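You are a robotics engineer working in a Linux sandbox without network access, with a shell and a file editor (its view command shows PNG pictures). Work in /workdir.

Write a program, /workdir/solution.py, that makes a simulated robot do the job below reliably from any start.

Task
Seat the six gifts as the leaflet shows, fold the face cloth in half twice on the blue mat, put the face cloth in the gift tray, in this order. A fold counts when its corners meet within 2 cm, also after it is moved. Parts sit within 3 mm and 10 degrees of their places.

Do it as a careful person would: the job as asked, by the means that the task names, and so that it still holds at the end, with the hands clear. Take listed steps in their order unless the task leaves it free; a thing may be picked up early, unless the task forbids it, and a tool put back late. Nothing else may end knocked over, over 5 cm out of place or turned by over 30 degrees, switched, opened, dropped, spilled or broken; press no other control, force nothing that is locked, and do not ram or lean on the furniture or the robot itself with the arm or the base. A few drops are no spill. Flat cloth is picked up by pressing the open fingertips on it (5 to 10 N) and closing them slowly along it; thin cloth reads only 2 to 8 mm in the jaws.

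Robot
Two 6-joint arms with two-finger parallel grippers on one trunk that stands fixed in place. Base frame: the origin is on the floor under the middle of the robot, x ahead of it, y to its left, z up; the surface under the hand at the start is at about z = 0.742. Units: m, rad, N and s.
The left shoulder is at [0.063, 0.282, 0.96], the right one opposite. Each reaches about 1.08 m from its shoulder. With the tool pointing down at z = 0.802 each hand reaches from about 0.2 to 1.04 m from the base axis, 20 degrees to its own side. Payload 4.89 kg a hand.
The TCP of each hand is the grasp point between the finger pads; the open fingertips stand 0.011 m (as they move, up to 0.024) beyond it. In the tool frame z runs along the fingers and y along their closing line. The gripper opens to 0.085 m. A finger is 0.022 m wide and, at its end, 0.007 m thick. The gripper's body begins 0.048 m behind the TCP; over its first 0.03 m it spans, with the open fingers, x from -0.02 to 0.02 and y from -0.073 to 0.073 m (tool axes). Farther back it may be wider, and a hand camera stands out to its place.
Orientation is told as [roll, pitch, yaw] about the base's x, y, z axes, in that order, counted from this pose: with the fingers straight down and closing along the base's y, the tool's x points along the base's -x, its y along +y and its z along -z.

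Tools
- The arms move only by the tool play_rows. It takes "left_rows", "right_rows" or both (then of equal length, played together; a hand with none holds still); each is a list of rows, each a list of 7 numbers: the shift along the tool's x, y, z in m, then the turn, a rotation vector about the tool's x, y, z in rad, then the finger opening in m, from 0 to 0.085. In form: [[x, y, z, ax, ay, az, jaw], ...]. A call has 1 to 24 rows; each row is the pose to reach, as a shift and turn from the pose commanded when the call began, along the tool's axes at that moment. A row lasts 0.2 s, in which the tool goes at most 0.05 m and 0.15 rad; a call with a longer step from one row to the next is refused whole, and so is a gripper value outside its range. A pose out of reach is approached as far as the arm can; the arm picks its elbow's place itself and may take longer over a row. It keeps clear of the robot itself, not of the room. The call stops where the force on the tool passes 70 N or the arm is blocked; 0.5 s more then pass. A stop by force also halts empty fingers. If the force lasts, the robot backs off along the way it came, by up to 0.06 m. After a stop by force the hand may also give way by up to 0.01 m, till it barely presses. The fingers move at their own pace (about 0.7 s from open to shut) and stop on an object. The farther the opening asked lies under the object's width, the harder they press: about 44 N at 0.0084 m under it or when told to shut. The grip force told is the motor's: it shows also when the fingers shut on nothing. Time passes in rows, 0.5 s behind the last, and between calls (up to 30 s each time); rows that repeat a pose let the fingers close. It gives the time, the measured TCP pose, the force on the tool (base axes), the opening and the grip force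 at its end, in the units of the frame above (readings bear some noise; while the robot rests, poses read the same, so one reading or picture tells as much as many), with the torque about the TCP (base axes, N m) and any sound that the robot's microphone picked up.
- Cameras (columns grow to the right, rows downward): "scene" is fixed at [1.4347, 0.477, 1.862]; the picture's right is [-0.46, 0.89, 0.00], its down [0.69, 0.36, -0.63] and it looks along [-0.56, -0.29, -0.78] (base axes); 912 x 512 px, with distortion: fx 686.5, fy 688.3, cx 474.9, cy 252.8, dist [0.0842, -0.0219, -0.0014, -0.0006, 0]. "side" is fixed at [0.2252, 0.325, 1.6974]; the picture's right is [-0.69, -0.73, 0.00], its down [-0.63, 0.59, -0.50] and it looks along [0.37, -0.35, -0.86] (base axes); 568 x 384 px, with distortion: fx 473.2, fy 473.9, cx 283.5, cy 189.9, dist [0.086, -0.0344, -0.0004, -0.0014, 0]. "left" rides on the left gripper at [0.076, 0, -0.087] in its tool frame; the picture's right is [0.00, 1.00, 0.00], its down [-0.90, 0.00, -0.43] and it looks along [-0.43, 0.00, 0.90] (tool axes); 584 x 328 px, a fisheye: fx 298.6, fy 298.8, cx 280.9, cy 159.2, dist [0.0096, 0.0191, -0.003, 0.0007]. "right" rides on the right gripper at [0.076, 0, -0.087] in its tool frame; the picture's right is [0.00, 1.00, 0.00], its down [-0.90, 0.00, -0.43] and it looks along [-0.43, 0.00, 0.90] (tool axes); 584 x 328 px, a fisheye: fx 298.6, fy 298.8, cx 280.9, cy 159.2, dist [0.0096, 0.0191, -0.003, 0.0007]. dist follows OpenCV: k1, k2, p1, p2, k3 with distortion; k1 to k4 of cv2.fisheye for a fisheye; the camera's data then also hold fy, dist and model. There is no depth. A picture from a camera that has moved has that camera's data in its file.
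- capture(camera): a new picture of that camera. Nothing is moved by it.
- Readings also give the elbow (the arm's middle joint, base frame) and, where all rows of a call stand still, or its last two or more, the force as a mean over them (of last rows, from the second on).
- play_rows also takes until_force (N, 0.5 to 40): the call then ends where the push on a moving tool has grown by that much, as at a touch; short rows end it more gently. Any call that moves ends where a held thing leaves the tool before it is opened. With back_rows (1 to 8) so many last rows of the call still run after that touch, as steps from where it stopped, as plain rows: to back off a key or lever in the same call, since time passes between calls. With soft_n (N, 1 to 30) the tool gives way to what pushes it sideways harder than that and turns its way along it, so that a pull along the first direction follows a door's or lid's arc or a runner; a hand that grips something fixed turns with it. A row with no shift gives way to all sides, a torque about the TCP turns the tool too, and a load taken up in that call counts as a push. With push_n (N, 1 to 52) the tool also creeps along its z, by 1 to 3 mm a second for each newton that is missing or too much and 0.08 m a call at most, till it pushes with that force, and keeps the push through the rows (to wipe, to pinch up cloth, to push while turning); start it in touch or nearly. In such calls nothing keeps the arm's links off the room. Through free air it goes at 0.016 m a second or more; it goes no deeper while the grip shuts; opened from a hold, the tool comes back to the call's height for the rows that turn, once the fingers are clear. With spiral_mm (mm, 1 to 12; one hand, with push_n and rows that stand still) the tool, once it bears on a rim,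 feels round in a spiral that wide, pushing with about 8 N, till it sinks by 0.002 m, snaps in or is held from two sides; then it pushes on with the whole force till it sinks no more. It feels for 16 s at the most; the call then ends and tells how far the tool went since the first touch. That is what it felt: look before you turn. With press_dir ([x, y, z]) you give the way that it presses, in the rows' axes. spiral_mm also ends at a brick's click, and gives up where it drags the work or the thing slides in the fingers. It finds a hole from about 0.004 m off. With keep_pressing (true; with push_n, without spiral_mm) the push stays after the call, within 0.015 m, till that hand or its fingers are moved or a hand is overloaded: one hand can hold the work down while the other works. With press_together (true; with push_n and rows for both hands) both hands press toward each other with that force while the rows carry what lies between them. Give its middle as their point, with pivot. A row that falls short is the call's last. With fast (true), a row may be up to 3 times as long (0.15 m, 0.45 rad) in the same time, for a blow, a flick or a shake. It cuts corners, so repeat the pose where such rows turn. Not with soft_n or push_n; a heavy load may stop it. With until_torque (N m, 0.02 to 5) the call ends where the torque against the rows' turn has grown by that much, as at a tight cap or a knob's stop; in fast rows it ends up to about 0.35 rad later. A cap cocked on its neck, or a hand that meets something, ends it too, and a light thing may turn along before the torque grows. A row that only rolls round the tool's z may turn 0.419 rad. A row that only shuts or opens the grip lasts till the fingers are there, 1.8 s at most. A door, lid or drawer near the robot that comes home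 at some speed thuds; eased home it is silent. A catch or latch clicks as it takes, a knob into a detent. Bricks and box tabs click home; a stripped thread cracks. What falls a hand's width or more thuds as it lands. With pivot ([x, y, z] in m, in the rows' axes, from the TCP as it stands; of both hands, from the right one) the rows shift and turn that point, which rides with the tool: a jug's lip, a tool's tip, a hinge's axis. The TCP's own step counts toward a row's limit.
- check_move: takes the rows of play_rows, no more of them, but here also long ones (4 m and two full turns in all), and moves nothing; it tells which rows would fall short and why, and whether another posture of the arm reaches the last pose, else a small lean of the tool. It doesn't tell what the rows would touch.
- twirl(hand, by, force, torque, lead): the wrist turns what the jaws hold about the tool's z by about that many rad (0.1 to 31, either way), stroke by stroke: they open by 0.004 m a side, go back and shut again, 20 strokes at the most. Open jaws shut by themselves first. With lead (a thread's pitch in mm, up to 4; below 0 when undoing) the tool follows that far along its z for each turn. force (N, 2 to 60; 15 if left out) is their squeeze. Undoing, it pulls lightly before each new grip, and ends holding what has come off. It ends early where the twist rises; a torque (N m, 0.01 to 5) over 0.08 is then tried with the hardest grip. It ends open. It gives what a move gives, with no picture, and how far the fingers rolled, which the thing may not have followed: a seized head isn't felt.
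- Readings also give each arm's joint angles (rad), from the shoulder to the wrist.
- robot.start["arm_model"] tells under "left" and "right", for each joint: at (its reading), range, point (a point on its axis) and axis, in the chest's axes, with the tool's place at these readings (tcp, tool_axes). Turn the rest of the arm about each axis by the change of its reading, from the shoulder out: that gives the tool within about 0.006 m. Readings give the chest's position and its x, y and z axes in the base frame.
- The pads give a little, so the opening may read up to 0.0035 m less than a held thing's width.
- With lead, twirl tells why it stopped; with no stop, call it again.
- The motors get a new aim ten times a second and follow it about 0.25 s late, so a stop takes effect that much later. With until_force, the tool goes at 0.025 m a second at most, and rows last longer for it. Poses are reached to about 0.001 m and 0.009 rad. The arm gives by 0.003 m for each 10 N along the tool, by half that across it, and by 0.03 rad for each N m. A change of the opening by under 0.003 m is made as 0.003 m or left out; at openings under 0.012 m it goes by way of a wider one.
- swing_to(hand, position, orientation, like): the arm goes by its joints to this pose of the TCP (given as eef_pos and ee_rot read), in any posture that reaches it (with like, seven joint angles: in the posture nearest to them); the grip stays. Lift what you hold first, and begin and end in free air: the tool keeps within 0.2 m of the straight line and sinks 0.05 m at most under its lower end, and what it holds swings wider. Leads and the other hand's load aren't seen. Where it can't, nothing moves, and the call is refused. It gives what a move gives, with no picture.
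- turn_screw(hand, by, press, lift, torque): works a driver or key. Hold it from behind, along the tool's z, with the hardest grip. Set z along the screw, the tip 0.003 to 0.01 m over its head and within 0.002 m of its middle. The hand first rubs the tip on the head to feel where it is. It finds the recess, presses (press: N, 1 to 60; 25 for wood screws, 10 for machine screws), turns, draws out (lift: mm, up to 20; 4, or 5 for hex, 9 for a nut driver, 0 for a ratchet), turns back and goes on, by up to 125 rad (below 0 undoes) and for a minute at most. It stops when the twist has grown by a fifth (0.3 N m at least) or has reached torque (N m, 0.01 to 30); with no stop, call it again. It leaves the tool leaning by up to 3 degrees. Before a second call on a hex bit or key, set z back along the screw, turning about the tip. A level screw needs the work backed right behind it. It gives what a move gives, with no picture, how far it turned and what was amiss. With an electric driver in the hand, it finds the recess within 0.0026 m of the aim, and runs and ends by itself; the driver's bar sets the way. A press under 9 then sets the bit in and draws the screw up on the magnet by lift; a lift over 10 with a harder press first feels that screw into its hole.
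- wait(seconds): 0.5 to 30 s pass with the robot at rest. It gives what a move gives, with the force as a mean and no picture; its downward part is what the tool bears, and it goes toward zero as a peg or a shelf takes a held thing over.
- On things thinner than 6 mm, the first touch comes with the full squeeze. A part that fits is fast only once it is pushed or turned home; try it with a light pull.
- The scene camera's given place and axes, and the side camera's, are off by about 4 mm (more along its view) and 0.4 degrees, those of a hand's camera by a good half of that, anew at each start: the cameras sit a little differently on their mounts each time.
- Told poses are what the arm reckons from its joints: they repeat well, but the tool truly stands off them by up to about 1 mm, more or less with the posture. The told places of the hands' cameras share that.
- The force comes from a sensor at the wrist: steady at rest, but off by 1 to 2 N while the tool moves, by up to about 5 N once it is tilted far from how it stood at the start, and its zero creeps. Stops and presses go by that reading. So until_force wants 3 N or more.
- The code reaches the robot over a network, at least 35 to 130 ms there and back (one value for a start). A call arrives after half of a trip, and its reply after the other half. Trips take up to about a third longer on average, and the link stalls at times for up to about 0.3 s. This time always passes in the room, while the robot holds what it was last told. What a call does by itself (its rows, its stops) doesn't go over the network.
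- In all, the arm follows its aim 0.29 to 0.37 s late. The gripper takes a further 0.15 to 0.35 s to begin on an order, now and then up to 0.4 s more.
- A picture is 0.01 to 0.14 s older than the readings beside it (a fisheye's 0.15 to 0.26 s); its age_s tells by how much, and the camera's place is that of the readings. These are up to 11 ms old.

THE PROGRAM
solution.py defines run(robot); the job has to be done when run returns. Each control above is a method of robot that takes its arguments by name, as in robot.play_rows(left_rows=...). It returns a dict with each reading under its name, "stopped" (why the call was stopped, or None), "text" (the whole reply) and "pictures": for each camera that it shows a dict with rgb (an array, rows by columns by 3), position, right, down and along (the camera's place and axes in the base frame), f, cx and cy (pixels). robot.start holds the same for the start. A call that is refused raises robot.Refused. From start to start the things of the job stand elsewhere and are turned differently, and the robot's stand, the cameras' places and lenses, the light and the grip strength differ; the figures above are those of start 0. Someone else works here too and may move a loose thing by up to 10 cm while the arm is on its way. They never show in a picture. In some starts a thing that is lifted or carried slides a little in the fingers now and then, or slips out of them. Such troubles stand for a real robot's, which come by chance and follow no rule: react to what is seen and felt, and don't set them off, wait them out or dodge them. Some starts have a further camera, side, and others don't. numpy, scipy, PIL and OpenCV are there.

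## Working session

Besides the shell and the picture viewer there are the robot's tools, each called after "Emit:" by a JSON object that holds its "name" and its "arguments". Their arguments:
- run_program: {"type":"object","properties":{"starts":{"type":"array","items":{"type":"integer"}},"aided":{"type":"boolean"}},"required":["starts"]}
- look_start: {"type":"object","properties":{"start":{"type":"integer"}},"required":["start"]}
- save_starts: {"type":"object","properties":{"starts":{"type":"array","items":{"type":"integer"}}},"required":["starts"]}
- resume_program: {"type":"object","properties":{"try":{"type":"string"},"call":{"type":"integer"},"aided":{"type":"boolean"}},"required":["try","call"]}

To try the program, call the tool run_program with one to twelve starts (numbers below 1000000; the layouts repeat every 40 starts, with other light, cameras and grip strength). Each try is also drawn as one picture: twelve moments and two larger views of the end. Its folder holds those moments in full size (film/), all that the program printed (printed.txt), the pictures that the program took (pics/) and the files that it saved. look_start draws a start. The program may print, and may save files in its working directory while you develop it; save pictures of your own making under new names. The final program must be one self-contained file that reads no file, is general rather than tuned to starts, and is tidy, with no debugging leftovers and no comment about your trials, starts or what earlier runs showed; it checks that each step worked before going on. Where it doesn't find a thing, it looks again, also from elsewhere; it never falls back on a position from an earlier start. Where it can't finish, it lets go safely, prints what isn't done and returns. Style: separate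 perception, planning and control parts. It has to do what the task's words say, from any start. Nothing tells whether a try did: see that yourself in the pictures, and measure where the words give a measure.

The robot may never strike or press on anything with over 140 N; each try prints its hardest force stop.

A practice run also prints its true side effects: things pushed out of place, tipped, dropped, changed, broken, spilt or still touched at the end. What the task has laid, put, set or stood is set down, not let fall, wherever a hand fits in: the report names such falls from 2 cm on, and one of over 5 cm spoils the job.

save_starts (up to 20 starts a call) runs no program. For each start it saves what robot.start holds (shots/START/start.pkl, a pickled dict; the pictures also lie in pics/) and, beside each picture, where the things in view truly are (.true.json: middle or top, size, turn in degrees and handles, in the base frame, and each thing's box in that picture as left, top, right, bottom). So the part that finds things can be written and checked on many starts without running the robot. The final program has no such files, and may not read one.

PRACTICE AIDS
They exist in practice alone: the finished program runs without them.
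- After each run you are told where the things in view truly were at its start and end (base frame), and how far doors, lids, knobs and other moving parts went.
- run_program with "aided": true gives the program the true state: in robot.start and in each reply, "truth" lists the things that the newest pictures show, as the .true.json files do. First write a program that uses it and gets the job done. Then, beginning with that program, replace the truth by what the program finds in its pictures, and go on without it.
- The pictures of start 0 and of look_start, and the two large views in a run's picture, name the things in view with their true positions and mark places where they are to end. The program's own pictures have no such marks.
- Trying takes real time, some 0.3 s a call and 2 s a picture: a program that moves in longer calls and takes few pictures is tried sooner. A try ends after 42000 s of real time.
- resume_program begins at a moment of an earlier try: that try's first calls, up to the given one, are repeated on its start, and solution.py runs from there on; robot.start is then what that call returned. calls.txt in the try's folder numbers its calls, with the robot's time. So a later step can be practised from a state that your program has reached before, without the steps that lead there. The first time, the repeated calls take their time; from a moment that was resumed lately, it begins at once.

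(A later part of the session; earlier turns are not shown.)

```bash
cd /workdir && cat src/45_plan_cloth.py
```

```text
# A knot of a stroke on the cloth: the fingertips' place, the heading along which they close, their
# opening, the wrist's tilt toward that heading, and whether the tool may lean to gain reach.
Knot = namedtuple("Knot", "point heading opening tilt loose", defaults=(0.0, 0.0, True))
# A stroke takes hold of the cloth with a kind of grip, may lift it clear, leads it somewhere and
# leaves it there.
Stroke = namedtuple("Stroke", "grip take lift lead leave", defaults=([], [], []))
# How a hand does a stroke: on which side its camera is, and its pitch about the closing line.
STYLES = [(side, pitch) for pitch in (0.0, 0.15, -0.15, 0.3, -0.3, 0.45, -0.45, 0.6, -0.6) for side in (1, -1)]

PINCH = 0.05
# A grip at a corner stands this far from the hem beside it.
GRIP_INSET = 0.018
CLOTH_HOVER = TABLE + 0.085
# The first fold puts the upper layer this far toward the end that stays down in the second, to
# make up for the shorter way of the inner layers round the second crease.
LAYER_LEAD = 0.012
# How far short of its goal the fingers stop with a scooped hem, which unrolls when they open.
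FIRST_SHORT, SECOND_SHORT = 0.035, 0.039
# By the number of layers: how far inside its hem a scoop holds the cloth down, how far from the
# corner it does so, and at which height the shut fingertips move the top layer alone.
SCOOP_DEPTH = {1: 0.037, 2: 0.043}
SCOOP_INSET = {1: 0.019, 2: 0.058}
NUDGE_HEIGHT = {2: 0.0075, 4: 0.017, IN_TRAY: 0.019}
# The folded cloth is carried by a grip this far inside its open corner.
SQUEEZE_DEPTH, SQUEEZE_PRESS = 0.027, 0.002
# That grip shifts the top layer away from the first crease, so it is laid this much short.
CARRY_CREEP = 0.003


def knot_pose(hand, knot, style):
    side, pitch = style
    axes = leaned(tool_axes(knot.heading + side * np.pi / 2, pitch), direction(knot.heading), knot.tilt)
    home = unit((ARM_BASE[hand] - knot.point)[:2])
    for lean in np.arange(0, 0.81 if knot.loose else 0.01, 0.04):
        tool = leaned(axes, home, lean)
        rise = 0.011 * abs(tool[2, 0]) + knot.opening / 2 * (abs(tool[2, 1]) - abs(axes[2, 1]))
        pose = tips_at(knot.point + UP * rise, tool, knot.opening)
        if wrist_span(hand, pose) < UPPER_ARM + FOREARM - 0.012:
            break
    return pose


def narrowed(stroke, share):
    """A stroke that makes only a share of its move from the end of its lift to the start of its lead."""
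    shift = (1 - share) * (stroke.lift[-1].point - stroke.lead[0].point)
    lead, leave = ([knot._replace(point=knot.point + shift) for knot in part] for part in stroke[-2:])
    return stroke._replace(lead=lead, leave=leave)


class Handling(namedtuple("Handling", "slant strokes styles")):
    """A stroke and a style for one hand or both; slant tells how far from upright the tools are."""

    def poses(self, *parts):
        return {hand: [knot_pose(hand, knot, self.styles[hand]) for part in parts for knot in getattr(stroke, part)]
                for hand, stroke in self.strokes.items()}


def stroke_options(bench, hand, stroke):
    """Each style in which a hand can do a stroke, the most upright first, with the arm's postures."""
    _, take, lift, lead, leave = stroke
    closing = [take[1]._replace(opening=take[1].opening / 3), take[-1]]
    knots = take[1::-1] + closing + lift + lead[::-1 - len(lead) // 12 * 3][::-1] + leave[-1:]
    knots += narrowed(stroke, 0.0).lead[:0:-2] if lift else []
    for style in STYLES:
        if bench.has_jammed(hand, knot_pose(hand, take[0], style)):
            continue
        arms = []
        for knot in knots:
            pose = knot_pose(hand, knot, style)
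            arm = posture(hand, pose)
            if bench.margin(hand, pose) < 0 or bench.tray_room(arm) < 0.001:
                break
            if arms and abs(arm.roll - arms[-1].roll) > np.pi:
                break
            arms.append(arm)
        else:
            yield style, arms


def plan_handling(bench, strokes):
    """The most upright way for the hands to do their strokes together, or None."""
    first, *other = [stroke_options(bench, hand, stroke) for hand, stroke in strokes.items()]
    first = list(itertools.islice(first, None if other else 1))
    choices = [(sum(abs(style[1]) for style, _ in choice), choice)
               for choice in (itertools.product(first, *other) if first else ())]
    for total, choice in sorted(choices, key=lambda c: c[0]):
        styles, arms = zip(*choice)
        if not other or min(map(arm_gap, *arms)) > 0.02:
            return Handling(total, strokes, dict(zip(strokes, styles)))
    return None


def slant(plan):
    return np.inf if plan is None else plan.slant


def cheapest(rated):
    """Of pairs of a cost and a plan or None, the plan for which cost and slant are least."""
    return min(rated, key=lambda pair: pair[0] + slant(pair[1]), default=(0, None))[1]


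def best_hand(bench, stroke):
    """The stroke done by the hand that stays most nearly upright in it, or None."""
    hands = sorted(HANDS, key=lambda hand: norm(ARM_BASE[hand] - stroke.take[0].point))
    return min((plan_handling(bench, {hand: stroke}) for hand in hands), key=slant)


def pinch_grip(point, inward):
    """Above a point, open on the cloth there, and shut; this takes the top layer alone."""
    return Stroke("pinch", [
        Knot(at_height(point, CLOTH_HOVER), inward, PINCH, 0.0, False),
        Knot(at_height(point, TABLE + 0.007), inward, PINCH, 0.0, False),
        Knot(at_height(point + 0.4 * PINCH * direction(inward), TABLE + 0.004), inward, 0.0, 0.0, False)])


def scoop_grip(edge, inward, layers):
    """The inner finger rests on the layers while the outer one, on the mat, pushes them up to it."""
    knots, way, thickness = [], direction(inward), 0.0038 * layers
    depth = SCOOP_DEPTH[layers]
    for opening in np.linspace(depth + 0.012, thickness + 0.005, 14):
        tilt = np.arcsin(thickness / (opening + 0.007))
        point = edge + (depth - opening / 2 * np.cos(tilt)) * way
        z = TABLE + thickness - 0.0013 - opening / 2 * np.sin(tilt)
        knots.append(Knot(at_height(point, z), inward, opening, -tilt, False))
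    return Stroke("scoop", [knots[0]._replace(point=at_height(knots[0].point, CLOTH_HOVER)), *knots,
                            knots[-1]._replace(opening=0.0)])


def flap(grip):
    """How much of the hem lies folded back when the cloth is laid down from this grip."""
    return 0.058 if grip.grip == "pinch" else FIRST_SHORT


def brush_knots(last, way, opening=0.035, length=0.08, rise=0.0):
    """The fingers open and brush the hem that they held, which lies folded back, out flat."""
    return [last._replace(point=last.point + shift, opening=opening)
            for shift in (at_height(0.012 * way), at_height(length * way, rise))]


def arc_knots(start, end, height=0.065):
    """From a knot over an arc to a point, where the tool is upright."""
    return [Knot(start.point + (end - start.point) * (t / 2 + (1 - np.cos(np.pi * t)) / 4)
                 + UP * height * np.sin(np.pi * t), start.heading, 0.0, start.tilt * (1 - t))
            for t in np.linspace(0, 1, 17)[1:]]


def first_fold_strokes(square, hands, toward):
    """Corners 0 and 3 of the square go onto 1 and 2; toward is 1 to lead to 3's side, else -1."""
    strokes, across = {}, unit(square[2] - square[1])
    for hand, held, met, side in zip(hands, square[[0, 3]], square[[1, 2]], (1, -1)):
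        way, inset = unit(met - held), SCOOP_INSET[1] * side * across
        grip = scoop_grip(held + inset, heading(way), 1)
        end = met + inset - FIRST_SHORT * way + toward * LAYER_LEAD * across
        lead = arc_knots(grip.take[-1], at_height(end, TABLE + 0.018))
        strokes[hand] = grip._replace(lead=lead, leave=brush_knots(lead[-1], way, 0.03, 0.042, 0.012))
    return strokes


def strip_of(square, toward):
    """The corners after the first fold: the free ones, first that which moves next, then the crease's."""
    creased = (square[:2].mean(0), square[2:].mean(0))[::-toward]
    return np.array([*square[1:3][::toward], *creased])


def stack_of(strip):
    """The corners after the second fold: that at which all four meet, then along the ends of the strip."""
    return np.array([strip[1], strip[2], strip[2:].mean(0), strip[:2].mean(0)])


def second_fold_stroke(strip):
    way = unit(strip[1] - strip[0])
    inset = SCOOP_INSET[2] * leftward(way) * np.sign(leftward(way) @ (strip[3] - strip[0]))
    skew = way * ((strip[3] - strip[0]) @ way) * SCOOP_INSET[2] / norm(strip[3] - strip[0])
    grip = scoop_grip(strip[0] + inset + skew, heading(way), 2)
    lead = arc_knots(grip.take[-1], at_height(strip[1] + inset - skew - SECOND_SHORT * way, TABLE + 0.03))
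    return grip._replace(lead=lead, leave=brush_knots(lead[-1], way, 0.04, 0.07, 0.004))


def plan_nudge(bench, point, shift, layers):
    """How the shut fingertips slide the top layer of the folded cloth along, or None."""
    z = TABLE + NUDGE_HEIGHT[layers]
    path = [at_height(*spot) for spot in ((point, CLOTH_HOVER), (point, z), (point + shift, z),
                                          (point + shift, z + 0.015), (point + shift, z + 0.03))]
    strokes = ([Knot(spot, heading(shift) + turn, loose=False) for spot in path] for turn in (0.0, np.pi / 2))
    return min((best_hand(bench, Stroke("touch", knots[:2], [], knots[2:3], knots[3:])) for knots in strokes),
               key=slant)


def plan_pat(bench, stack, layers):
    """How the shut fingertips press the open corner of the folded cloth flat, or None."""
    return plan_nudge(bench, stack[0] + 0.036 * direction(bisector(stack, 0)), np.zeros(2), layers)


def raising_stroke(stack):
    """Squeeze the folded cloth across the corner at which its four corners meet, and raise it on end."""
    way, across = direction(bisector(stack, 0)), bisector(stack, 0) + np.pi / 2
    point = at_height(stack[0] + SQUEEZE_DEPTH * way, TABLE - SQUEEZE_PRESS)
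    closing = [Knot(point, across, opening, loose=False) for opening in np.linspace(OPEN, 0.02, 20)]
    take = [closing[0]._replace(point=at_height(point, CLOTH_HOVER)), *closing,
            Knot(point + UP * 0.001, across, loose=False)]
    return Stroke("scoop", take, lead=[Knot(point + at_height(run * way, rise), across)
                                       for run, rise in ((0.012, 0.05), (0.05, 0.12), (0.09, 0.2))])


def stow_stroke(stack, place):
    """Lift the folded cloth and draw it down onto a place in the tray."""
    stroke, way = raising_stroke(stack), direction(bisector(place, 0))
    held, last = stroke.lead[-1], raising_stroke(place).take[-1]
    down = [Knot(at_height(last.point[:2] + run * way, TRAY_FLOOR + rise), last.heading)
            for run, rise in ((0.1, 0.196), (0.1, 0.146), (0.05, 0.086), (0.015, 0.036), (0.0, 0.006))]
    over = [Knot(held.point + t * (down[0].point - held.point), held.heading + t * wrap(last.heading - held.heading))
            for t in (1 / 3, 2 / 3)]
    opened = down[-1]._replace(opening=0.066)
    return stroke._replace(lead=stroke.lead + over + down,
                           leave=[opened, opened._replace(point=opened.point + UP * 0.08)])


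Stowing = namedtuple("Stowing", "slant handling place")


def plan_stowing(bench, stack):
    """How one hand takes the folded cloth to the tray and where its corners will be, or None."""
    rated, middle = [], to_world(bench.tray, box(*COMPARTMENT).mean(0))
    for turn in wrap(bench.tray[2] + np.pi / 2 * np.arange(4) - heading(stack[1] - stack[0])):
        place = turned(stack - stack.mean(0), turn)
        place += middle - 0.011 * unit(place[0])
        plan = best_hand(bench, stow_stroke(stack, place))
        rated.append((0.03 * abs(turn), plan and Stowing(plan.slant, plan, place)))
    return cheapest(rated)


Folding = namedtuple("Folding", "slant handling strip")


def plan_folding(bench, square, bound=np.inf):
    """How to do both folds and lift the result, with side 3-0 of the square going first; or None."""
    if box_distance(bench.mat, MAT, strip_of(square, 1)).max() > -0.01:
        return None
    plans = []
    for toward in (1, -1):
        strip = strip_of(square, toward)
        later = 2 * slant(best_hand(bench, raising_stroke(stack_of(strip))))
        if later < bound:
            later += 2 * slant(best_hand(bench, second_fold_stroke(strip)))
        if later < bound:
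            first = min((plan_handling(bench, first_fold_strokes(square, hands, toward))
                         for hands in (HANDS, HANDS[::-1])), key=slant)
            plans += [Folding(first.slant + later, first, strip)] if first else []
    return min(plans, key=slant, default=None)


def folding_places(bench):
    """Squares on the free part of the mat, those best within both arms' reach first."""
    rated = []
    for centre in Chart(bench.mat, MAT - CLOTH, 0.02).points.reshape(-1, 2):
        for angle in bench.mat[2] + np.radians(np.arange(0, 360, 15)):
            square = to_world(np.array([*centre, angle]), centred_box((CLOTH, CLOTH)))
            if box_distance(bench.mat, MAT, square).max() > -0.035:
                continue
            if box_distance(bench.tray, TRAY, np.linspace(square, np.roll(square, 1, 0), 6)).min() < 0.04:
                continue
            far = np.array([norm(square - ARM_BASE[hand][:2]) for hand in HANDS]) - (0, 0.06, 0.06, 0)
            stretch = min(max(far[0, :2].max(), far[1, 2:].max()), max(far[1, :2].max(), far[0, 2:].max()))
            rated.append((max(stretch, 0.8) + 0.1 * stretch - 0.05 * np.cos(angle)
                          + 0.2 * abs(to_local(bench.mat, centre)[1]), square))
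    return [square for _, square in sorted(rated, key=lambda r: r[0])]


def plan_workplaces(bench):
    """Squares on which the cloth can be spread out for folding, the best first, and that one's slant."""
    found = []
    for count, square in enumerate(folding_places(bench)):
        if found and count > max(300 * found[0][0], 400 - 80 * len(found)):
            break
        bound = min([np.inf] + [least for least, other in found if same_place(square, other)]) - 0.01
        plan = plan_folding(bench, square, bound) if bound > 0 else None
        if slant(plan) < bound:
            found = [pair for pair in found if not same_place(square, pair[1])] + [(plan.slant, square)]
            found.sort(key=lambda pair: pair[0])
    if not found:
        raise Unfinished("there is no room within reach to fold the face cloth")
    return [square for least, square in found[:6] if least < found[0][0] + 1], found[0][0]


def same_place(square, other):
    return norm(square[:, None] - other).min(1).max() < 0.06


def free_room(bench, point):
    """How far a point lies inside the part of the mat that the tray leaves free."""
    return min(-box_distance(bench.mat, MAT, point), box_distance(bench.tray, TRAY, point) - 0.01)


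def lay_strokes(bench, grips, end, way):
    """Lift the cloth clear by one grip or two, and draw it down onto the mat, going that way to the end.

    Of two grips the first comes to the left of the way, and they are a hem's length apart.
    """
    hang, span = (0.2, CLOTH - 0.02) if len(grips) == 2 else (0.29, 0.0)
    middle = np.mean([grip.take[-1].point for grip in grips], 0)
    rise = np.interp(box_distance(bench.tray, TRAY, middle), (0.05, 0.2), (hang + 0.05, 0.5 * hang))
    raised, strokes = middle + UP * rise, []
    down = [at_height(end - run * way, TABLE + height) for run, height in (
        (hang + 0.04, hang + 0.05), (0.7 * hang + 0.035, 0.7 * hang), (0.05, 0.03), (0.0, 0.011))]
    for grip, out in zip(grips, (leftward(way), -leftward(way))):
        held = grip.take[-1]
        arm = (held.point - middle)[:2]
        twist = wrap(heading(out) - heading(arm) if span else heading(way) - held.heading)
        turn = twist + wrap(heading(way) - held.heading - twist, np.pi)
        slack = np.clip(norm(arm) - 0.005, 0.0, 0.1) * unit(arm)
        lift = [Knot(raised + t * (down[0] - raised) + at_height(turned(slack, t * twist))
                     + UP * t * (1 - t) * (down[0] - raised), held.heading + t * turn) for t in np.linspace(0, 1, 4)]
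        lead = [Knot(point + at_height(span / 2 * out), held.heading + turn) for point in down]
        strokes.append(grip._replace(lift=lift, lead=lead, leave=brush_knots(lead[-1], way, length=flap(grip) + 0.022)))
    return strokes


def plan_drag(bench, grips, centre):
    """How one hand lays the cloth out by the first of the grips that it can do, or None."""
    lines = []
    for way, back in itertools.product(direction(bench.mat[2] + np.arange(12) * np.pi / 6), (0.08, 0.14)):
        tail = centre - back * way
        stretch = max(norm(tail + 0.05 * way - ARM_BASE[hand][:2]) for hand in HANDS)
        if (free_room(bench, tail) > 0.06 and free_room(bench, tail + 0.34 * way) > 0.03
                and box_distance(bench.tray, TRAY, tail + 0.37 * way) > 0.05):
            lines.append((min(free_room(bench, tail), 0.12) - max(stretch, 0.8), tail + 0.29 * way, way))
    for grip in grips:
        if not best_hand(bench, grip):
            continue
        inward = direction(grip.take[0].heading)
        for _, end, way in sorted(lines, key=lambda line: -line[0] - 0.02 * line[2] @ inward):
            plan = best_hand(bench, *lay_strokes(bench, [grip], end, way))
            if plan:
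                return plan
    return None


def plan_spread(bench, grips, squares):
    """How both hands lay the cloth by the ends of a hem on the first square that allows it, or None."""
    short = np.mean([flap(grip) for grip in grips])
    pairings = [hands for hands in (HANDS, HANDS[::-1]) if plan_handling(bench, dict(zip(hands, grips)))]
    for square in squares:
        rated = []
        for hands, k, order in itertools.product(pairings, range(4), (1, -1)):
            hem, way = square[[k, k - 1]], unit(square[k] - square[k - 3])
            strokes = lay_strokes(bench, grips[::order], hem.mean(0) - short * way, way)
            twist = max(abs(stroke.lift[-1].heading - stroke.lift[0].heading) for stroke in strokes)
            turns_over = any(direction(stroke.lead[0].heading) @ way > 0 for stroke in strokes)
            if twist < 2.9 and turns_over and box_distance(bench.tray, TRAY, hem + 0.04 * way).min() > 0.025:
                rated.append((0.1 * twist - 2 * min(0.04, free_room(bench, hem.mean(0) - 0.29 * way)),
                              plan_handling(bench, dict(zip(hands[::order], strokes)))))
        if cheapest(rated):
            return cheapest(rated)
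    return None


def plan_relaying(bench, quad, squares):
    """How both hands scoop up a hem of the cloth that lies open and lay it smooth on a square."""
    rated = []
    for a, b in zip(quad, np.roll(quad, -1, 0)):
        inset = GRIP_INSET * unit(b - a)
        grips = [scoop_grip(point, heading(b - a) + np.pi / 2, 1) for point in (a + inset, b - inset)]
        rated.append((30 * max(0.0, CLOTH - norm(b - a)), plan_spread(bench, grips, squares)))
    return cheapest(rated)


def hem_grip(corner, side):
    """A grip that folds up the hem on one side of a corner."""
    hem = corner.inward + side * corner.half
    edge, inward = corner.point + GRIP_INSET * direction(hem), hem - side * np.pi / 2
    if corner.upper:
        return pinch_grip(edge + (0.006 + PINCH / 2) * direction(inward), inward)
    return scoop_grip(edge, inward, 1)._replace(grip="grope")


def hem_between(a, b, outline):
    """How likely two corners are the ends of one hem, and the grips for that hem."""
    runs, guesses = np.linspace(0.04, CLOTH - 0.035, 30)[:, None], []
    for sides in itertools.product((1, -1), repeat=2):
        one, other = (c.point + runs * direction(c.inward + side * c.half) for c, side in zip((a, b), sides))
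        guesses.append((norm(one - other[::-1]).min(), sides))
    fit = np.interp(norm(a.point - b.point) / CLOTH, (0.4, 0.8, 0.94, 1.04, 1.09), (0.3, 0.8, 1, 1, 0), left=0)
    outside = np.mean(norm(np.linspace(a.point, b.point, 20)[:, None] - outline[::3]).min(1) < 0.012)
    return (a.likeness * b.likeness * fit * (0.6 + 0.4 * outside),
            [hem_grip(corner, side) for corner, side in zip((a, b), min(guesses)[1])])


def pinch_near(outline, target, inward):
    """The pinch nearest to a target in which both open fingers stand on the cloth, or None."""
    ring = np.float32(outline[::3])
    spots = turned([(x, y) for x in (-PINCH / 2, PINCH / 2) for y in (-0.006, 0.006)], inward)
    points = Chart((*target, inward), (0.11, 0.11), 0.003).points.reshape(-1, 2)
    for point in points[np.argsort(norm(points - target))]:
        if all(cv2.pointPolygonTest(ring, tuple(point + spot), True) > 0.004 for spot in spots):
            return pinch_grip(point, inward)
    return None


def single_grips(cloth, chance):
    """Grips for one hand: at the cloth's own corners, at what sticks out, or where it is nearest."""
    outline, middle = cloth.outline, cloth.outline.mean(0)
    for corner in sorted(cloth.corners, key=lambda c: chance() - c.likeness):
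        yield from (hem_grip(corner, side) for side in (1, -1) if corner.likeness > 0.55)
    nearest = outline[norm(outline).argmin()]
    ends = sorted(cloth.tips, key=lambda tip: chance() + norm(tip.point) - 4 * norm(tip.point - middle))
    for (point, inward, *_), turn in itertools.product(
            ends + [(nearest, heading(middle - nearest)), (middle, 0.0)], (0.0, 0.8, -0.8, 1.6)):
        yield from filter(None, [pinch_near(outline, point, inward + turn)])


def plan_unfolding(bench, cloth, squares, last, chance):
    """The next move toward a flat cloth: not by the same two corners as the last, and varied by chance."""
    laid = [np.mean([knot.point[:2] for knot in stroke.leave], 0) for stroke in last.strokes.values()] if last else []
    hems = []
    for pair in itertools.combinations(cloth.corners, 2):
        score, grips = hem_between(*pair, cloth.outline)
        again = len(laid) == 2 and all(norm(laid - corner.point).min() < 0.06 for corner in pair)
        hems.append((score * (0.3 if again and area(cloth.outline) < 0.75 * CLOTH ** 2 else 1 + chance()), grips))
    hems.sort(key=lambda hem: -hem[0])
    plans = ((-3 * score, plan_spread(bench, grips, squares)) for score, grips in hems[:8] if score > 0.15)
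    return (cheapest(itertools.islice((pair for pair in plans if pair[1]), 3))
            or plan_drag(bench, single_grips(cloth, chance), squares[0].mean(0)))
```

```bash
cd /workdir && head -c 29000 src/60_control.py
```

```text
# ======================================================================================
# Control
# ======================================================================================


class Setback(Exception):
    """A move did not go as planned; the step has to look again and start over."""


class Slip(Setback):
    """A held thing has left the fingers."""


class Jam(Setback):
    """An arm cannot get where it is to go."""


def persist(arms, step, tries, failure):
    """Do a step; after a setback, or a picture that makes no sense, let go and start it over."""
    last = None
    for _ in range(tries):
        try:
            return step()
        except (Setback, ValueError, IndexError, cv2.error) as setback:
            last = setback
            arms.back_off(setback)
    raise Unfinished(f"{failure} ({last})")


def rows_along(now, path):
    """The rows that take a tool from its pose through those of a path."""
    return [np.concatenate([(pose.position - now.position) @ now.axes,
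                            Rotation.from_matrix(now.axes.T @ pose.axes).as_rotvec(),
                            [np.clip(pose.opening, 0, OPEN)]]).tolist() for pose in path]


class Arms:
    """Moves the two hands and keeps their latest readings."""

    def __init__(self, robot, bench):
        self.robot, self.bench, self.readings = robot, bench, robot.start
        self.openings = {hand: min(OPEN, max(0.0, self.width(hand))) for hand in HANDS}

    def width(self, hand):
        return self.readings[hand + "_width"]

    def holds(self, hand):
        return self.readings[hand + "_grip_force"] > 3 and self.width(hand) > 0.002

    def force(self, hand):
        return np.array(self.readings[hand + "_ft_force"])

    def pose(self, hand):
        roll, pitch, yaw = self.readings[hand + "_ee_rot"]
        return Pose(np.array(self.readings[hand + "_eef_pos"]), tool_axes(yaw, pitch, roll),
                    self.openings[hand])

    def poses(self):
        return {hand: self.pose(hand) for hand in HANDS}

    def is_at(self, hand, goal):
        now = self.pose(hand)
        return norm(now.position - goal.position) < 0.012 and turn_between(now, goal) < 0.08

    def rests(self, hand):
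        return any(self.is_at(hand, rest_pose(hand, stage)) for stage in range(len(REST_PLACES)))

    def play(self, paths, **options):
        """Play one pose a row for each hand; tells whether a touch that was asked for ended it."""
        for first in range(0, len(next(iter(paths.values()))), 24):
            parts = {hand: path[first:first + 24] for hand, path in paths.items()}
            rows = {hand + "_rows": rows_along(self.pose(hand), part) for hand, part in parts.items()}
            try:
                self.readings = self.robot.play_rows(**rows, **options)
            except self.robot.Refused as refusal:
                raise Jam(f"a move was refused: {refusal}") from refusal
            self.openings.update({hand: rows[hand + "_rows"][-1][6] for hand in paths})
            stopped = self.readings["stopped"]
            if stopped and ("spiral_mm" in options or "as was asked" in stopped):
                return True
            if stopped:
                raise (Slip if "left the tool" in stopped else Setback)(stopped)
            if "out of reach" in self.readings["text"] and not all(self.is_at(h, p[-1]) for h, p in parts.items()):
                raise Jam("a hand fell short")
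        return False

    def follow(self, ways, step=0.04, turn=0.13, **options):
        """Lead the hands together along straight lines through their poses."""
        paths = {hand: [self.pose(hand)] for hand in ways}
        for goals in zip(*ways.values()):
            count, excess = 1, np.inf
            while excess > 1:
                share = np.linspace(0, 1, count + 1)
                legs = [sweep(hand, paths[hand][-1], goal, share) for hand, goal in zip(ways, goals)]
                excess = max(max(norm(a.position - b.position) / step, turn_between(a, b) / turn)
                             for leg in legs for a, b in zip(leg, leg[1:]))
                count = max(count + 1, int(count * excess))
            for hand, leg in zip(ways, legs):
                paths[hand] += leg[1:]
        return self.play({hand: path[1:] + path[-1:] for hand, path in paths.items()}, **options)

    def move(self, hand, *way, **options):
        return self.follow({hand: way}, **options)

    def grip(self, hand, opening):
        """Open or shut the fingers and wait until they are there or hold something."""
        for _ in range(3):
            before = self.width(hand)
            self.play({hand: [self.pose(hand)._replace(opening=opening)] * 2})
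            if abs(self.width(hand) - opening) < 0.002 or abs(self.width(hand) - before) < 0.0005:
                return

    def rise(self, hand, z):
        """Lift the fingertips to at least a height, drawing the arm in if it is at full stretch."""
        now = self.pose(hand)
        if tips(now)[2] < z - 0.005:
            goal = shifted(now, UP * (z - tips(now)[2]))
            lacking = max(0.0, 0.01 - posture(hand, goal).slack)
            self.move(hand, shifted(goal, lacking * unit(ARM_BASE[hand] - goal.position)))

    def travel(self, hand, goal, berth=0.08):
        """Go to a pose through free air; the other arm goes to rest if it is in the way or within a berth."""
        other = other_hand(hand)
        if not self.rests(other) and arm_gap(posture(hand, goal), posture(other, self.pose(other))) < berth:
            self._try_route(other, rest_pose(other))
        if self._try_route(hand, goal):
            return
        for resting, stage in ((other, 0), (hand, 0), (other, 0), (other, 1), (other, 2)):
            if self._try_route(resting, rest_pose(resting, stage)) and self._try_route(hand, goal):
                return
        raise Jam(f"the {hand} arm has no free way")

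    def clear_way(self, hand, way):
        """Send the other arm to rest if it stands near these poses or the way up from the last."""
        other = other_hand(hand)
        arms = [posture(hand, pose) for pose in (*way, shifted(way[-1], UP * HOVER))]

        def gap():
            beside = posture(other, self.pose(other))
            return min(arm_gap(arm, beside) for arm in arms)

        for stage in range(len(REST_PLACES)):
            if gap() < 0.04:
                self._try_route(other, rest_pose(other, stage))
        if gap() < 0.01:
            raise Jam(f"the {other} arm is in the way")

    def clear_view(self, hand, target):
        """Send the other arm to rest if it may hide what this hand is to look at."""
        other = other_hand(hand)
        if norm((posture(other, self.pose(other)).centres - target)[:, :2]).min() < 0.28:
            self._try_route(other, rest_pose(other))

    def _try_route(self, hand, goal):
        other = other_hand(hand)
        beside = posture(other, self.pose(other))
        way = (arm_gap(posture(hand, goal), beside) > 0.01
               and self.bench.route(hand, self.pose(hand), goal, beside))
        if way:
            with suppress(Setback):
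                self.move(hand, *way)
        return self.is_at(hand, goal)

    def let_go(self):
        """Set down whatever the hands hold, open them and lift them clear."""
        for hand in HANDS:
            for step in (self._lower, self._open, lambda h: self.rise(h, TABLE + 0.11)):
                with suppress(Setback):
                    step(hand)

    def _lower(self, hand):
        if self.holds(hand):
            now = self.pose(hand)
            self.move(hand, shifted(now, UP * min(0.0, TABLE + 0.012 - tips(now)[2])),
                      step=0.005, until_force=5)

    def _open(self, hand):
        self.grip(hand, np.clip(self.width(hand) + 0.007, 0.03, OPEN))

    def rest(self, hand):
        if norm(self.pose(hand).position - rest_pose(hand).position) > 0.02:
            self.travel(hand, rest_pose(hand))

    def back_off(self, setback):
        """Get the hands ready for a new attempt."""
        if isinstance(setback, Jam):
            self.withdraw()
        else:
            self.let_go()

    def withdraw(self):
        """Let go and, if it is known what stands in the way, send both hands to rest."""
        self.let_go()
        for hand in HANDS if self.bench.mat is not None else ():
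            with suppress(Setback):
                self.rest(hand)


class Eyes:
    """Takes pictures, moving a hand where that is needed, and keeps the bench up to date."""

    def __init__(self, robot, arms, bench):
        self.robot, self.arms, self.bench = robot, arms, bench
        self.fixed = [name for name in robot.start["pictures"] if name not in HANDS] or ["scene"]
        self.balances, self.mounts = {}, {}

    def view(self, camera, picture=None):
        if picture is None:
            time.sleep(0.3)  # pictures lag, so the arm has to have been still for a moment
            picture = self.robot.capture(camera=camera)["pictures"][camera]
        view = View(picture, self.balances.get(camera), self.mounts.get(camera),
                    self.arms.width(camera) if camera in HANDS else None)
        self.balances[camera] = view.balance
        if len(self.bench.seated) == len(GIFTS):
            view.mark_bare_mat(self.bench.mat, self.bench.tray)
        return view

    def look_at(self, target, distance, hands=HANDS, yaws=ALL_YAWS, raised=0.0):
        plan = plan_look(self.bench, hands, target, distance, yaws, raised, self.arms.poses())
        if plan is None:
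            return None
        try:
            self.arms.travel(*plan)
        except Setback:
            return None
        return self.view(plan[0])

    def look_around(self):
        """Views of the mat from one place after another."""
        for camera in self.fixed:
            yield self.view(camera)
        for spot in ((0, 0), (-0.22, 0), (0.22, 0), (-0.1, 0.15), (-0.1, -0.15)):
            view = self.look_at(at_height(to_world(self.bench.mat, spot), TABLE), 0.42)
            if view:
                yield view

    def peer(self, targets, place):
        """A view of some points with a hand's camera at a place, or None."""
        plan = plan_peer(self.bench, targets, place, self.arms.poses())
        with suppress(Setback):
            if plan:
                self.arms.travel(*plan)
                return self.view(plan[0])
        return None

    def circle(self, point):
        """Slanted views of a point from up to four sides."""
        targets = point + at_height(disc(0.06)[::12])
        nearest = heading(min((base - point for base in ARM_BASE.values()), key=norm))
        tries = ((self.peer(targets, point + at_height(out * direction(nearest + side), 0.18))
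                  for out in (0.15, 0.1, 0.05)) for side in (2.3, 0.8, -0.8, -2.3))
        return list(filter(None, (next(filter(None, views), None) for views in tries)))

    def survey(self):
        """Find the mat, the leaflet, the tray, the cloth and the gifts."""
        bench = self.bench
        views = [self.view(*item) for item in self.robot.start["pictures"].items()]
        bench.mat = find_mat(views) if views else None
        if bench.mat is None:
            for hand in HANDS:
                self.arms.rise(hand, rest_pose(hand).position[2])
                views.append(self.view(hand))
                self.arms.rest(hand)
            views += [self.view(camera) for camera in self.fixed]
            bench.mat = find_mat(views)
        if bench.mat is None:
            raise Unfinished("the blue mat was not found")
        for hand in HANDS:
            self.arms.rise(hand, TABLE + LEAFLET_HEIGHT + 0.04)
        overview = self.look_at(at_height(bench.mat, TABLE), 0.46)
        views += [overview] if overview else []
        bench.leaflet_sides = (leaflet_side(views, bench.mat),)
        bench.cloth = max((cloth_cover(view, bench.mat) for view in views), key=len)
        self.find_tray(views)
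        self.find_gifts(views)

    def find_tray(self, views=(), may_move=True):
        mat, earlier = self.bench.mat, self.bench.tray if self.mounts else None
        found = [find_tray(view, mat, earlier) for view in views]
        further = (find_tray(view, mat, earlier) for view in (self.look_around() if may_move else ()))
        for score, pose in itertools.chain(sorted(found, key=lambda f: -f[0]), further):
            if score > 0.4:
                self.bench.tray = pose
                return
        raise Setback("the gift tray was not found")

    def track_tray(self, view):
        """Update the tray from a close view; tells whether it could be measured exactly."""
        bench = self.bench
        pose = measure_tray(view, bench.tray)
        if pose is None:
            score, rough = find_tray(view, bench.mat, bench.tray if self.mounts else None)
            pose = measure_tray(view, rough) if score > 0.25 else None
        if pose is not None:
            bench.tray = pose
        return pose is not None

    def view_insert(self, hands, turn, distance):
        """A view of the insert from one side, in which the tray has been measured."""
        target = at_height(to_world(self.bench.tray, box(*INSERT).mean(0)), INSERT_TOP)
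        yaws = heading(target - ARM_BASE[hands[0]]) + turn + np.array([-0.3, 0.0, 0.3])
        view = self.look_at(target, distance, hands, yaws)
        if view and not self.track_tray(view):
            self.find_tray()
            raise Setback("the tray is not where it was")
        return view

    def views_of_insert(self, hand, sides):
        views = []
        for turn, distance in sides:
            before = self.bench.tray
            view = self.view_insert([hand], turn, distance)
            if views and norm(before[:2] - self.bench.tray[:2]) > (0.004 if hand in self.mounts else 0.016):
                raise Setback("the tray has moved")
            views += [view] if view else []
        return views

    def calibrate(self, hand):
        """Find how a hand's camera sits on its mount, from views of the insert from all sides."""
        if hand in self.mounts:
            return
        views = self.views_of_insert(hand, ((0.0, 0.3), (-1.7, 0.2), (1.7, 0.2)))
        self.mounts[hand] = np.zeros(6)
        if len(views) > 1:
            shots = [shot for view in views for shot in tray_shots(view, self.bench.tray)]
            self.bench.tray, self.mounts[hand], _ = fit_edges(
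                shots, self.bench.tray, (0.014, 0.006, 0.002), fit_mount=True)

    def check_gifts(self):
        """Look at the insert from two sides and keep as seated only the gifts that show so."""
        hand = min(self.mounts or HANDS, key=lambda h: norm(ARM_BASE[h][:2] - self.bench.tray[:2]))
        views = self.views_of_insert(hand, ((-1.2, 0.2), (1.2, 0.2)))
        views += self.views_of_insert(hand, ((0.0, 0.2),)) if len(views) < 2 else []
        self.bench.seated = {gift for gift in GIFTS if sits_in(views, gift, self.bench.pocket(gift))}
        for gift in self.bench.seated:
            self.bench.loose.pop(gift, None)

    def find_gifts(self, views):
        """Note where the gifts stand, as far as these views or further ones show them."""
        chart, tray = Chart(self.bench.mat, MAT + (0.16, 0.04), 0.002), self.bench.tray
        views, further = list(views), self.look_around()
        for gift in GIFTS:
            found = [spot_gift(view, gift, chart, tray) for view in views]
            while max(score for score, _ in found) < (0.55 if gift.period else 0.72):
                views += itertools.islice(further, 1)
                if len(views) == len(found):
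                    break
                found.append(spot_gift(views[-1], gift, chart, tray))
            score, spot = max(found, key=lambda f: f[0])
            if score > 0.3:
                self.bench.loose[gift] = spot

    def likely_places(self, gift):
        """Where a gift may lie, by views of the whole mat; the likeliest place first."""
        views, chart = list(self.look_around()), Chart(self.bench.mat, MAT + (0.3, 0.2), 0.002)
        ground = self.bench.ground(chart, gift)
        untried = self.bench.leaflet_sides[0] * to_local(chart.pose, chart.points)[..., 1] < MAT[1] / 2
        for _ in range(4):
            _, lie = find_lie(views, gift, chart, ground, untried)
            yield lie.centre
            untried *= norm(chart.points - lie.centre[:2]) > 0.04

    def find_lie(self, gift, places=()):
        """How a gift lies, seen from all sides; it is looked for at the places and then all over."""
        doubtful = [(0.45, None)]
        for place in itertools.chain(places, self.likely_places(gift)):
            score, lie = self.lie_near(gift, place)
            if score > 0.4 and norm((lie.centre - place)[:2]) > 0.025:
                score, lie = self.lie_near(gift, lie.centre)
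            if score > 0.52:
                return lie
            doubtful.append((score, lie))
        _, lie = max(doubtful, key=lambda f: f[0])
        if lie is None:
            raise Setback(f"the {gift.name} was not found")
        return lie

    def lie_near(self, gift, place):
        views, chart = self.circle(place), Chart((*place[:2], 0.0), (0.18, 0.18), 0.001)
        if len(views) < 2:
            return 0.0, None
        score, lie = find_lie(views, gift, chart, self.bench.ground(chart, gift), norm(chart.points - place[:2]) < 0.06)
        partly_hidden = box_distance(self.bench.tray, TRAY, lie.centre) < -0.015
        return score + 0.11 * partly_hidden, lie

    def find_cloth(self, z=TABLE + 0.004, distance=0.48):
        """The cloth, its outline taken to be at a height, from a hand's view that shows all of it."""
        bench = self.bench
        guesses = [bench.cloth.mean(0)] if len(bench.cloth) else []
        guesses += [to_world(bench.mat, (x, 0)) for x in (0.0, 0.2, -0.2)]
        cloth = None
        for count in range(5):
            target = at_height(guesses[0], z)
            hands = sorted(HANDS, key=lambda h: (h not in self.mounts, norm(ARM_BASE[h] - target)))
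            for hand in hands[::-1] if count == 3 else hands:
                self.arms.clear_view(hand, target)
                view = self.look_at(target, distance + 0.03 * min(count, 2), [hand], raised=0.14)
                if view:
                    break
            shown = view or self.view(self.fixed[0])
            outline, whole = cloth_outline(shown, bench.mat, z)
            if outline is None:
                guesses.append(guesses.pop(0))
                continue
            bench.cloth, guesses[0] = outline[::10], outline.mean(0)
            cloth = describe_cloth(shown, outline, z)
            if whole and view:
                self.track_tray(view)
                break
        if cloth is None:
            raise Unfinished("the face cloth was not found")
        return cloth

    def find_folded(self, expected, layers):
        """The folded cloth and its corners, in the order of those expected."""
        cloth = self.find_cloth(TABLE + 0.004 * layers, 0.36)
        quad = fitted_quad(cloth.outline, expected)
        if quad is None:
            raise Setback("a fold went wrong")
        return cloth, quad

    def hems_at(self, quad, k, layers):
        """The hems at one corner of the cloth, measured from straight above."""
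        corner = at_height(quad[k], TABLE + 0.005 * layers)
        inward = bisector(quad, k)
        targets = corner + at_height(turned([(-0.015, -0.015), (0.055, 0), (0.045, 0.045), (0, 0.055)],
                                            inward - np.pi / 4))
        home = unit(min((base - corner for base in ARM_BASE.values()), key=norm)[:2])
        for height, aside in ((0.155, 0.0), (0.2, 0.0), (0.18, 0.04), (0.2, 0.09)):
            view = self.peer(targets, corner + at_height(aside * home, height))
            hems = view and measure_corner(view, corner, inward)
            if hems:
                return hems
        raise Setback("a corner of the face cloth could not be measured")

    def lower_corners(self, point, inward):
        """The corners of the lower layers in the tray, as far as a slanted view shows them."""
        corner = at_height(point, TRAY_FLOOR + 0.005)
        targets = corner + at_height(turned([(-0.015, -0.015), (0.035, -0.01), (-0.01, 0.035)], inward - np.pi / 4))
        for out, height in ((0.13, 0.14), (0.17, 0.18), (0.08, 0.14), (0.1, 0.19), (0.05, 0.15)):
            view = self.peer(targets, corner + at_height(-out * direction(inward), height))
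            if view:
                return jutting_corners(view, corner, inward)
        return []

    def gift_near(self, view, gift, point):
        """The exact spot of a gift near a point in a close view, or None; at the point a faint match will do."""
        score, spot = spot_gift(view, gift, Chart((*point[:2], 0.0), (0.24, 0.24), 0.0015), self.bench.tray)
        least = 0.22 if norm(spot.pose[:2] - point[:2]) < 0.008 else 0.45
        return measure_gift(view, gift, spot) if score > least else None


class GiftPacker:
    """Seats the gifts in the insert, one after the other."""

    def __init__(self, arms, eyes, bench):
        self.arms, self.eyes, self.bench = arms, eyes, bench
        self.random = np.random.default_rng(0)

    def seat_all(self):
        for _ in range(3):
            for gift in self.unseated():
                with suppress(Unfinished):
                    persist(self.arms, partial(self.seat, gift), 8, f"the {gift.name} is not seated")
            if self.all_seated():
                return
        raise Unfinished("not every gift could be seated")

    def unseated(self):
        return [gift for gift in GIFTS if gift not in self.bench.seated]

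    def all_seated(self):
        persist(self.arms, self.eyes.check_gifts, 3, "the gifts could not be checked")
        return not self.unseated()

    def seat(self, gift):
        if gift not in self.bench.loose:
            self.recover(gift)
        if gift in self.bench.seated:
            return
        for _ in range(3):
            plan, stage = self.approach(gift)
            origin = self.bench.loose[gift]
            hang = self.pick_up(gift, plan)
            if stage is None:
                self.insert(gift, plan, hang, origin)
                return
            self.put_aside(gift, plan, hang, stage)
        raise Setback(f"the {gift.name} cannot be brought to its pocket")

    def recover(self, gift):
        """Find a gift that has gone astray and, unless it is seated, stand it where a hand can take it."""
        bench = self.bench
        for hand in HANDS:
            self.eyes.calibrate(hand)
        self.eyes.view_insert(HANDS, 0.0, 0.3)
        places = [at_height(bench.pocket(gift).pose, TRAY_RIM)]
        for _ in range(6):
            lie = self.eyes.find_lie(gift, places)
            if stands_at(gift, lie, bench.pocket(gift)):
                bench.seated.add(gift)
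                return
            if ready_to_seat(bench, gift, lie, self.arms.poses()):
                bench.loose[gift] = standing_spot(lie)
                return
            plan = plan_turning(bench, gift, lie, self.arms.poses(), self.chance)
            places = [self.turn_over(gift, *plan) if plan else self.coax(gift, lie)]
        raise Setback(f"the {gift.name} could not be stood upright")

    def chance(self):
        return self.random.normal(0, 0.1)

    def turn_over(self, gift, grip, way, end, after):
        """Take a gift as it lies and set it down at a free place; gives where it is then."""
        arms, hand = self.arms, grip.hand
        arms.clear_way(hand, [grip.grasp, *way, end])
        arms.travel(hand, shifted(grip.grasp, HOVER * way_out(grip.grasp))._replace(opening=grip.opening))
        self.take(gift, hand, grip.grasp)
        way = [pose._replace(opening=arms.openings[hand]) for pose in (*way, end)]
        arms.move(hand, *way[:-1], step=0.016, turn=0.1)
        self.lower(hand, way[-1])
        self.release(hand, 0.016)
        return after.centre

    def coax(self, gift, lie):
        """Draw a gift out into the open with the shut fingertips on its top; gives where it is then."""
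        plan = plan_coaxing(self.bench, gift, lie, self.chance)
        if plan is None:
            raise Setback(f"no hand reaches the {gift.name}")
        arms, (hand, pose, shift) = self.arms, plan
        arms.clear_way(hand, [pose, shifted(pose, shift)])
        arms.travel(hand, shifted(pose, UP * HOVER))
        self.lower(hand, pose)
        arms.move(hand, shifted(arms.pose(hand), shift), step=0.002, push_n=6)
        arms.move(hand, shifted(arms.pose(hand), UP * HOVER))
        return lie.centre + shift

    def plan(self, gift):
        """A transfer to the pocket, or else to a stage from which the other hand can take over."""
        bench, now, favoured = self.bench, self.arms.poses(), self.eyes.mounts
        spot = bench.loose[gift]
        plan = plan_transfer(bench, gift, spot, bench.pocket(gift), now, favoured)
        if plan:
            return plan, None
        stage = plan_staging(bench, gift, spot, now, favoured)
        if stage is None:
            del bench.loose[gift]
            raise Setback(f"no hand can take the {gift.name}")
        return plan_transfer(bench, gift, spot, stage, now, favoured), stage

    def approach(self, gift):
        """Hover over a gift until a close view shows it right under the hand."""
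        for _ in range(4):
            plan, stage = self.plan(gift)
            self.eyes.calibrate(plan.hand)
            expected = self.bench.loose.pop(gift)
            grasp = gift_grasp(gift, expected, plan.yaw, plan.pitch)
            self.arms.travel(plan.hand, shifted(grasp, UP * HOVER)._replace(
                opening=min(OPEN, grasp.opening + plan.spread)))
            spot = self.eyes.gift_near(self.eyes.view(plan.hand), gift, expected.pose)
            if spot is None:
                raise Setback(f"the {gift.name} is not where it was")
            twist = wrap(spot.pose[2] - expected.pose[2], gift.period) if gift.period else 0.0
            spot.pose[2] = expected.pose[2] + twist
            self.bench.loose[gift] = spot
            if norm(spot.pose[:2] - expected.pose[:2]) < 0.008 and abs(twist) < 0.12:
                return plan, stage
        raise Setback(f"the {gift.name} could not be measured")

    def take(self, gift, hand, grasp):
        """Go down from above a gift and grip it."""
        arms = self.arms
        spread = grasp._replace(opening=arms.openings[hand])
        arms.clear_way(hand, [spread])
        arms.move(hand, shifted(spread, way_out(grasp) * (0.028 + 0.02 * abs(grasp.axes[2, 0]))))
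        if arms.move(hand, spread, step=0.005, until_force=8):
            if norm(arms.pose(hand).position - grasp.position) > 0.003:
                raise Setback("a finger met something")
            arms.move(hand, shifted(arms.pose(hand), UP * 0.002))
        arms.grip(hand, grasp.opening - 0.0055)
        if not arms.holds(hand) or arms.width(hand) > grasp.opening + 0.003:
            raise Setback(f"the {gift.name} is not in the fingers")

    def pick_up(self, gift, plan):
        """Grip a gift that stands upright; gives how far its foot hangs below the TCP."""
        spot = self.bench.loose.pop(gift)
        self.take(gift, plan.hand, gift_grasp(gift, spot, plan.yaw, plan.pitch))
        return self.arms.pose(plan.hand).position[2] - spot.foot

    def held_at(self, gift, plan, hang, goal):
        """The hand's pose that has the held gift standing at a spot."""
        end = gift_grasp(gift, goal, plan.yaw + plan.turn, plan.pitch)
        return Pose(at_height(end.position, goal.foot + hang), end.axes, self.arms.openings[plan.hand])

    def carry(self, gift, plan, hang, goal):
        arms, hand, end = self.arms, plan.hand, self.held_at(gift, plan, hang, goal)
        if self.bench.margin(hand, end) < -0.005:
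            raise Setback("the place is out of this hand's reach")
        way = carry_way(self.bench, gift, hand, arms.pose(hand), end, hang)
        arms.clear_way(hand, way)
        arms.move(hand, *way, step=0.016, turn=0.1)

    def lower(self, hand, end):
        """Go down until the held gift touches; gives how far above the end pose that was."""
        arms = self.arms
        above = shifted(end, UP * (arms.pose(hand).position[2] - end.position[2]))
        arms.move(hand, above, shifted(end, UP * min(0.02, above.position[2] - end.position[2])), step=0.012)
        arms.move(hand, shifted(end, -UP * 0.01), step=0.002, until_force=5)
        return arms.pose(hand).position[2] - end.position[2]

    def release(self, hand, spread=0.007):
        self.arms.grip(hand, min(OPEN, self.arms.width(hand) + spread))
        self.arms.move(hand, shifted(self.arms.pose(hand), UP * HOVER))

    def put_aside(self, gift, plan, hang, spot):
        self.carry(gift, plan, hang, spot)
      
```

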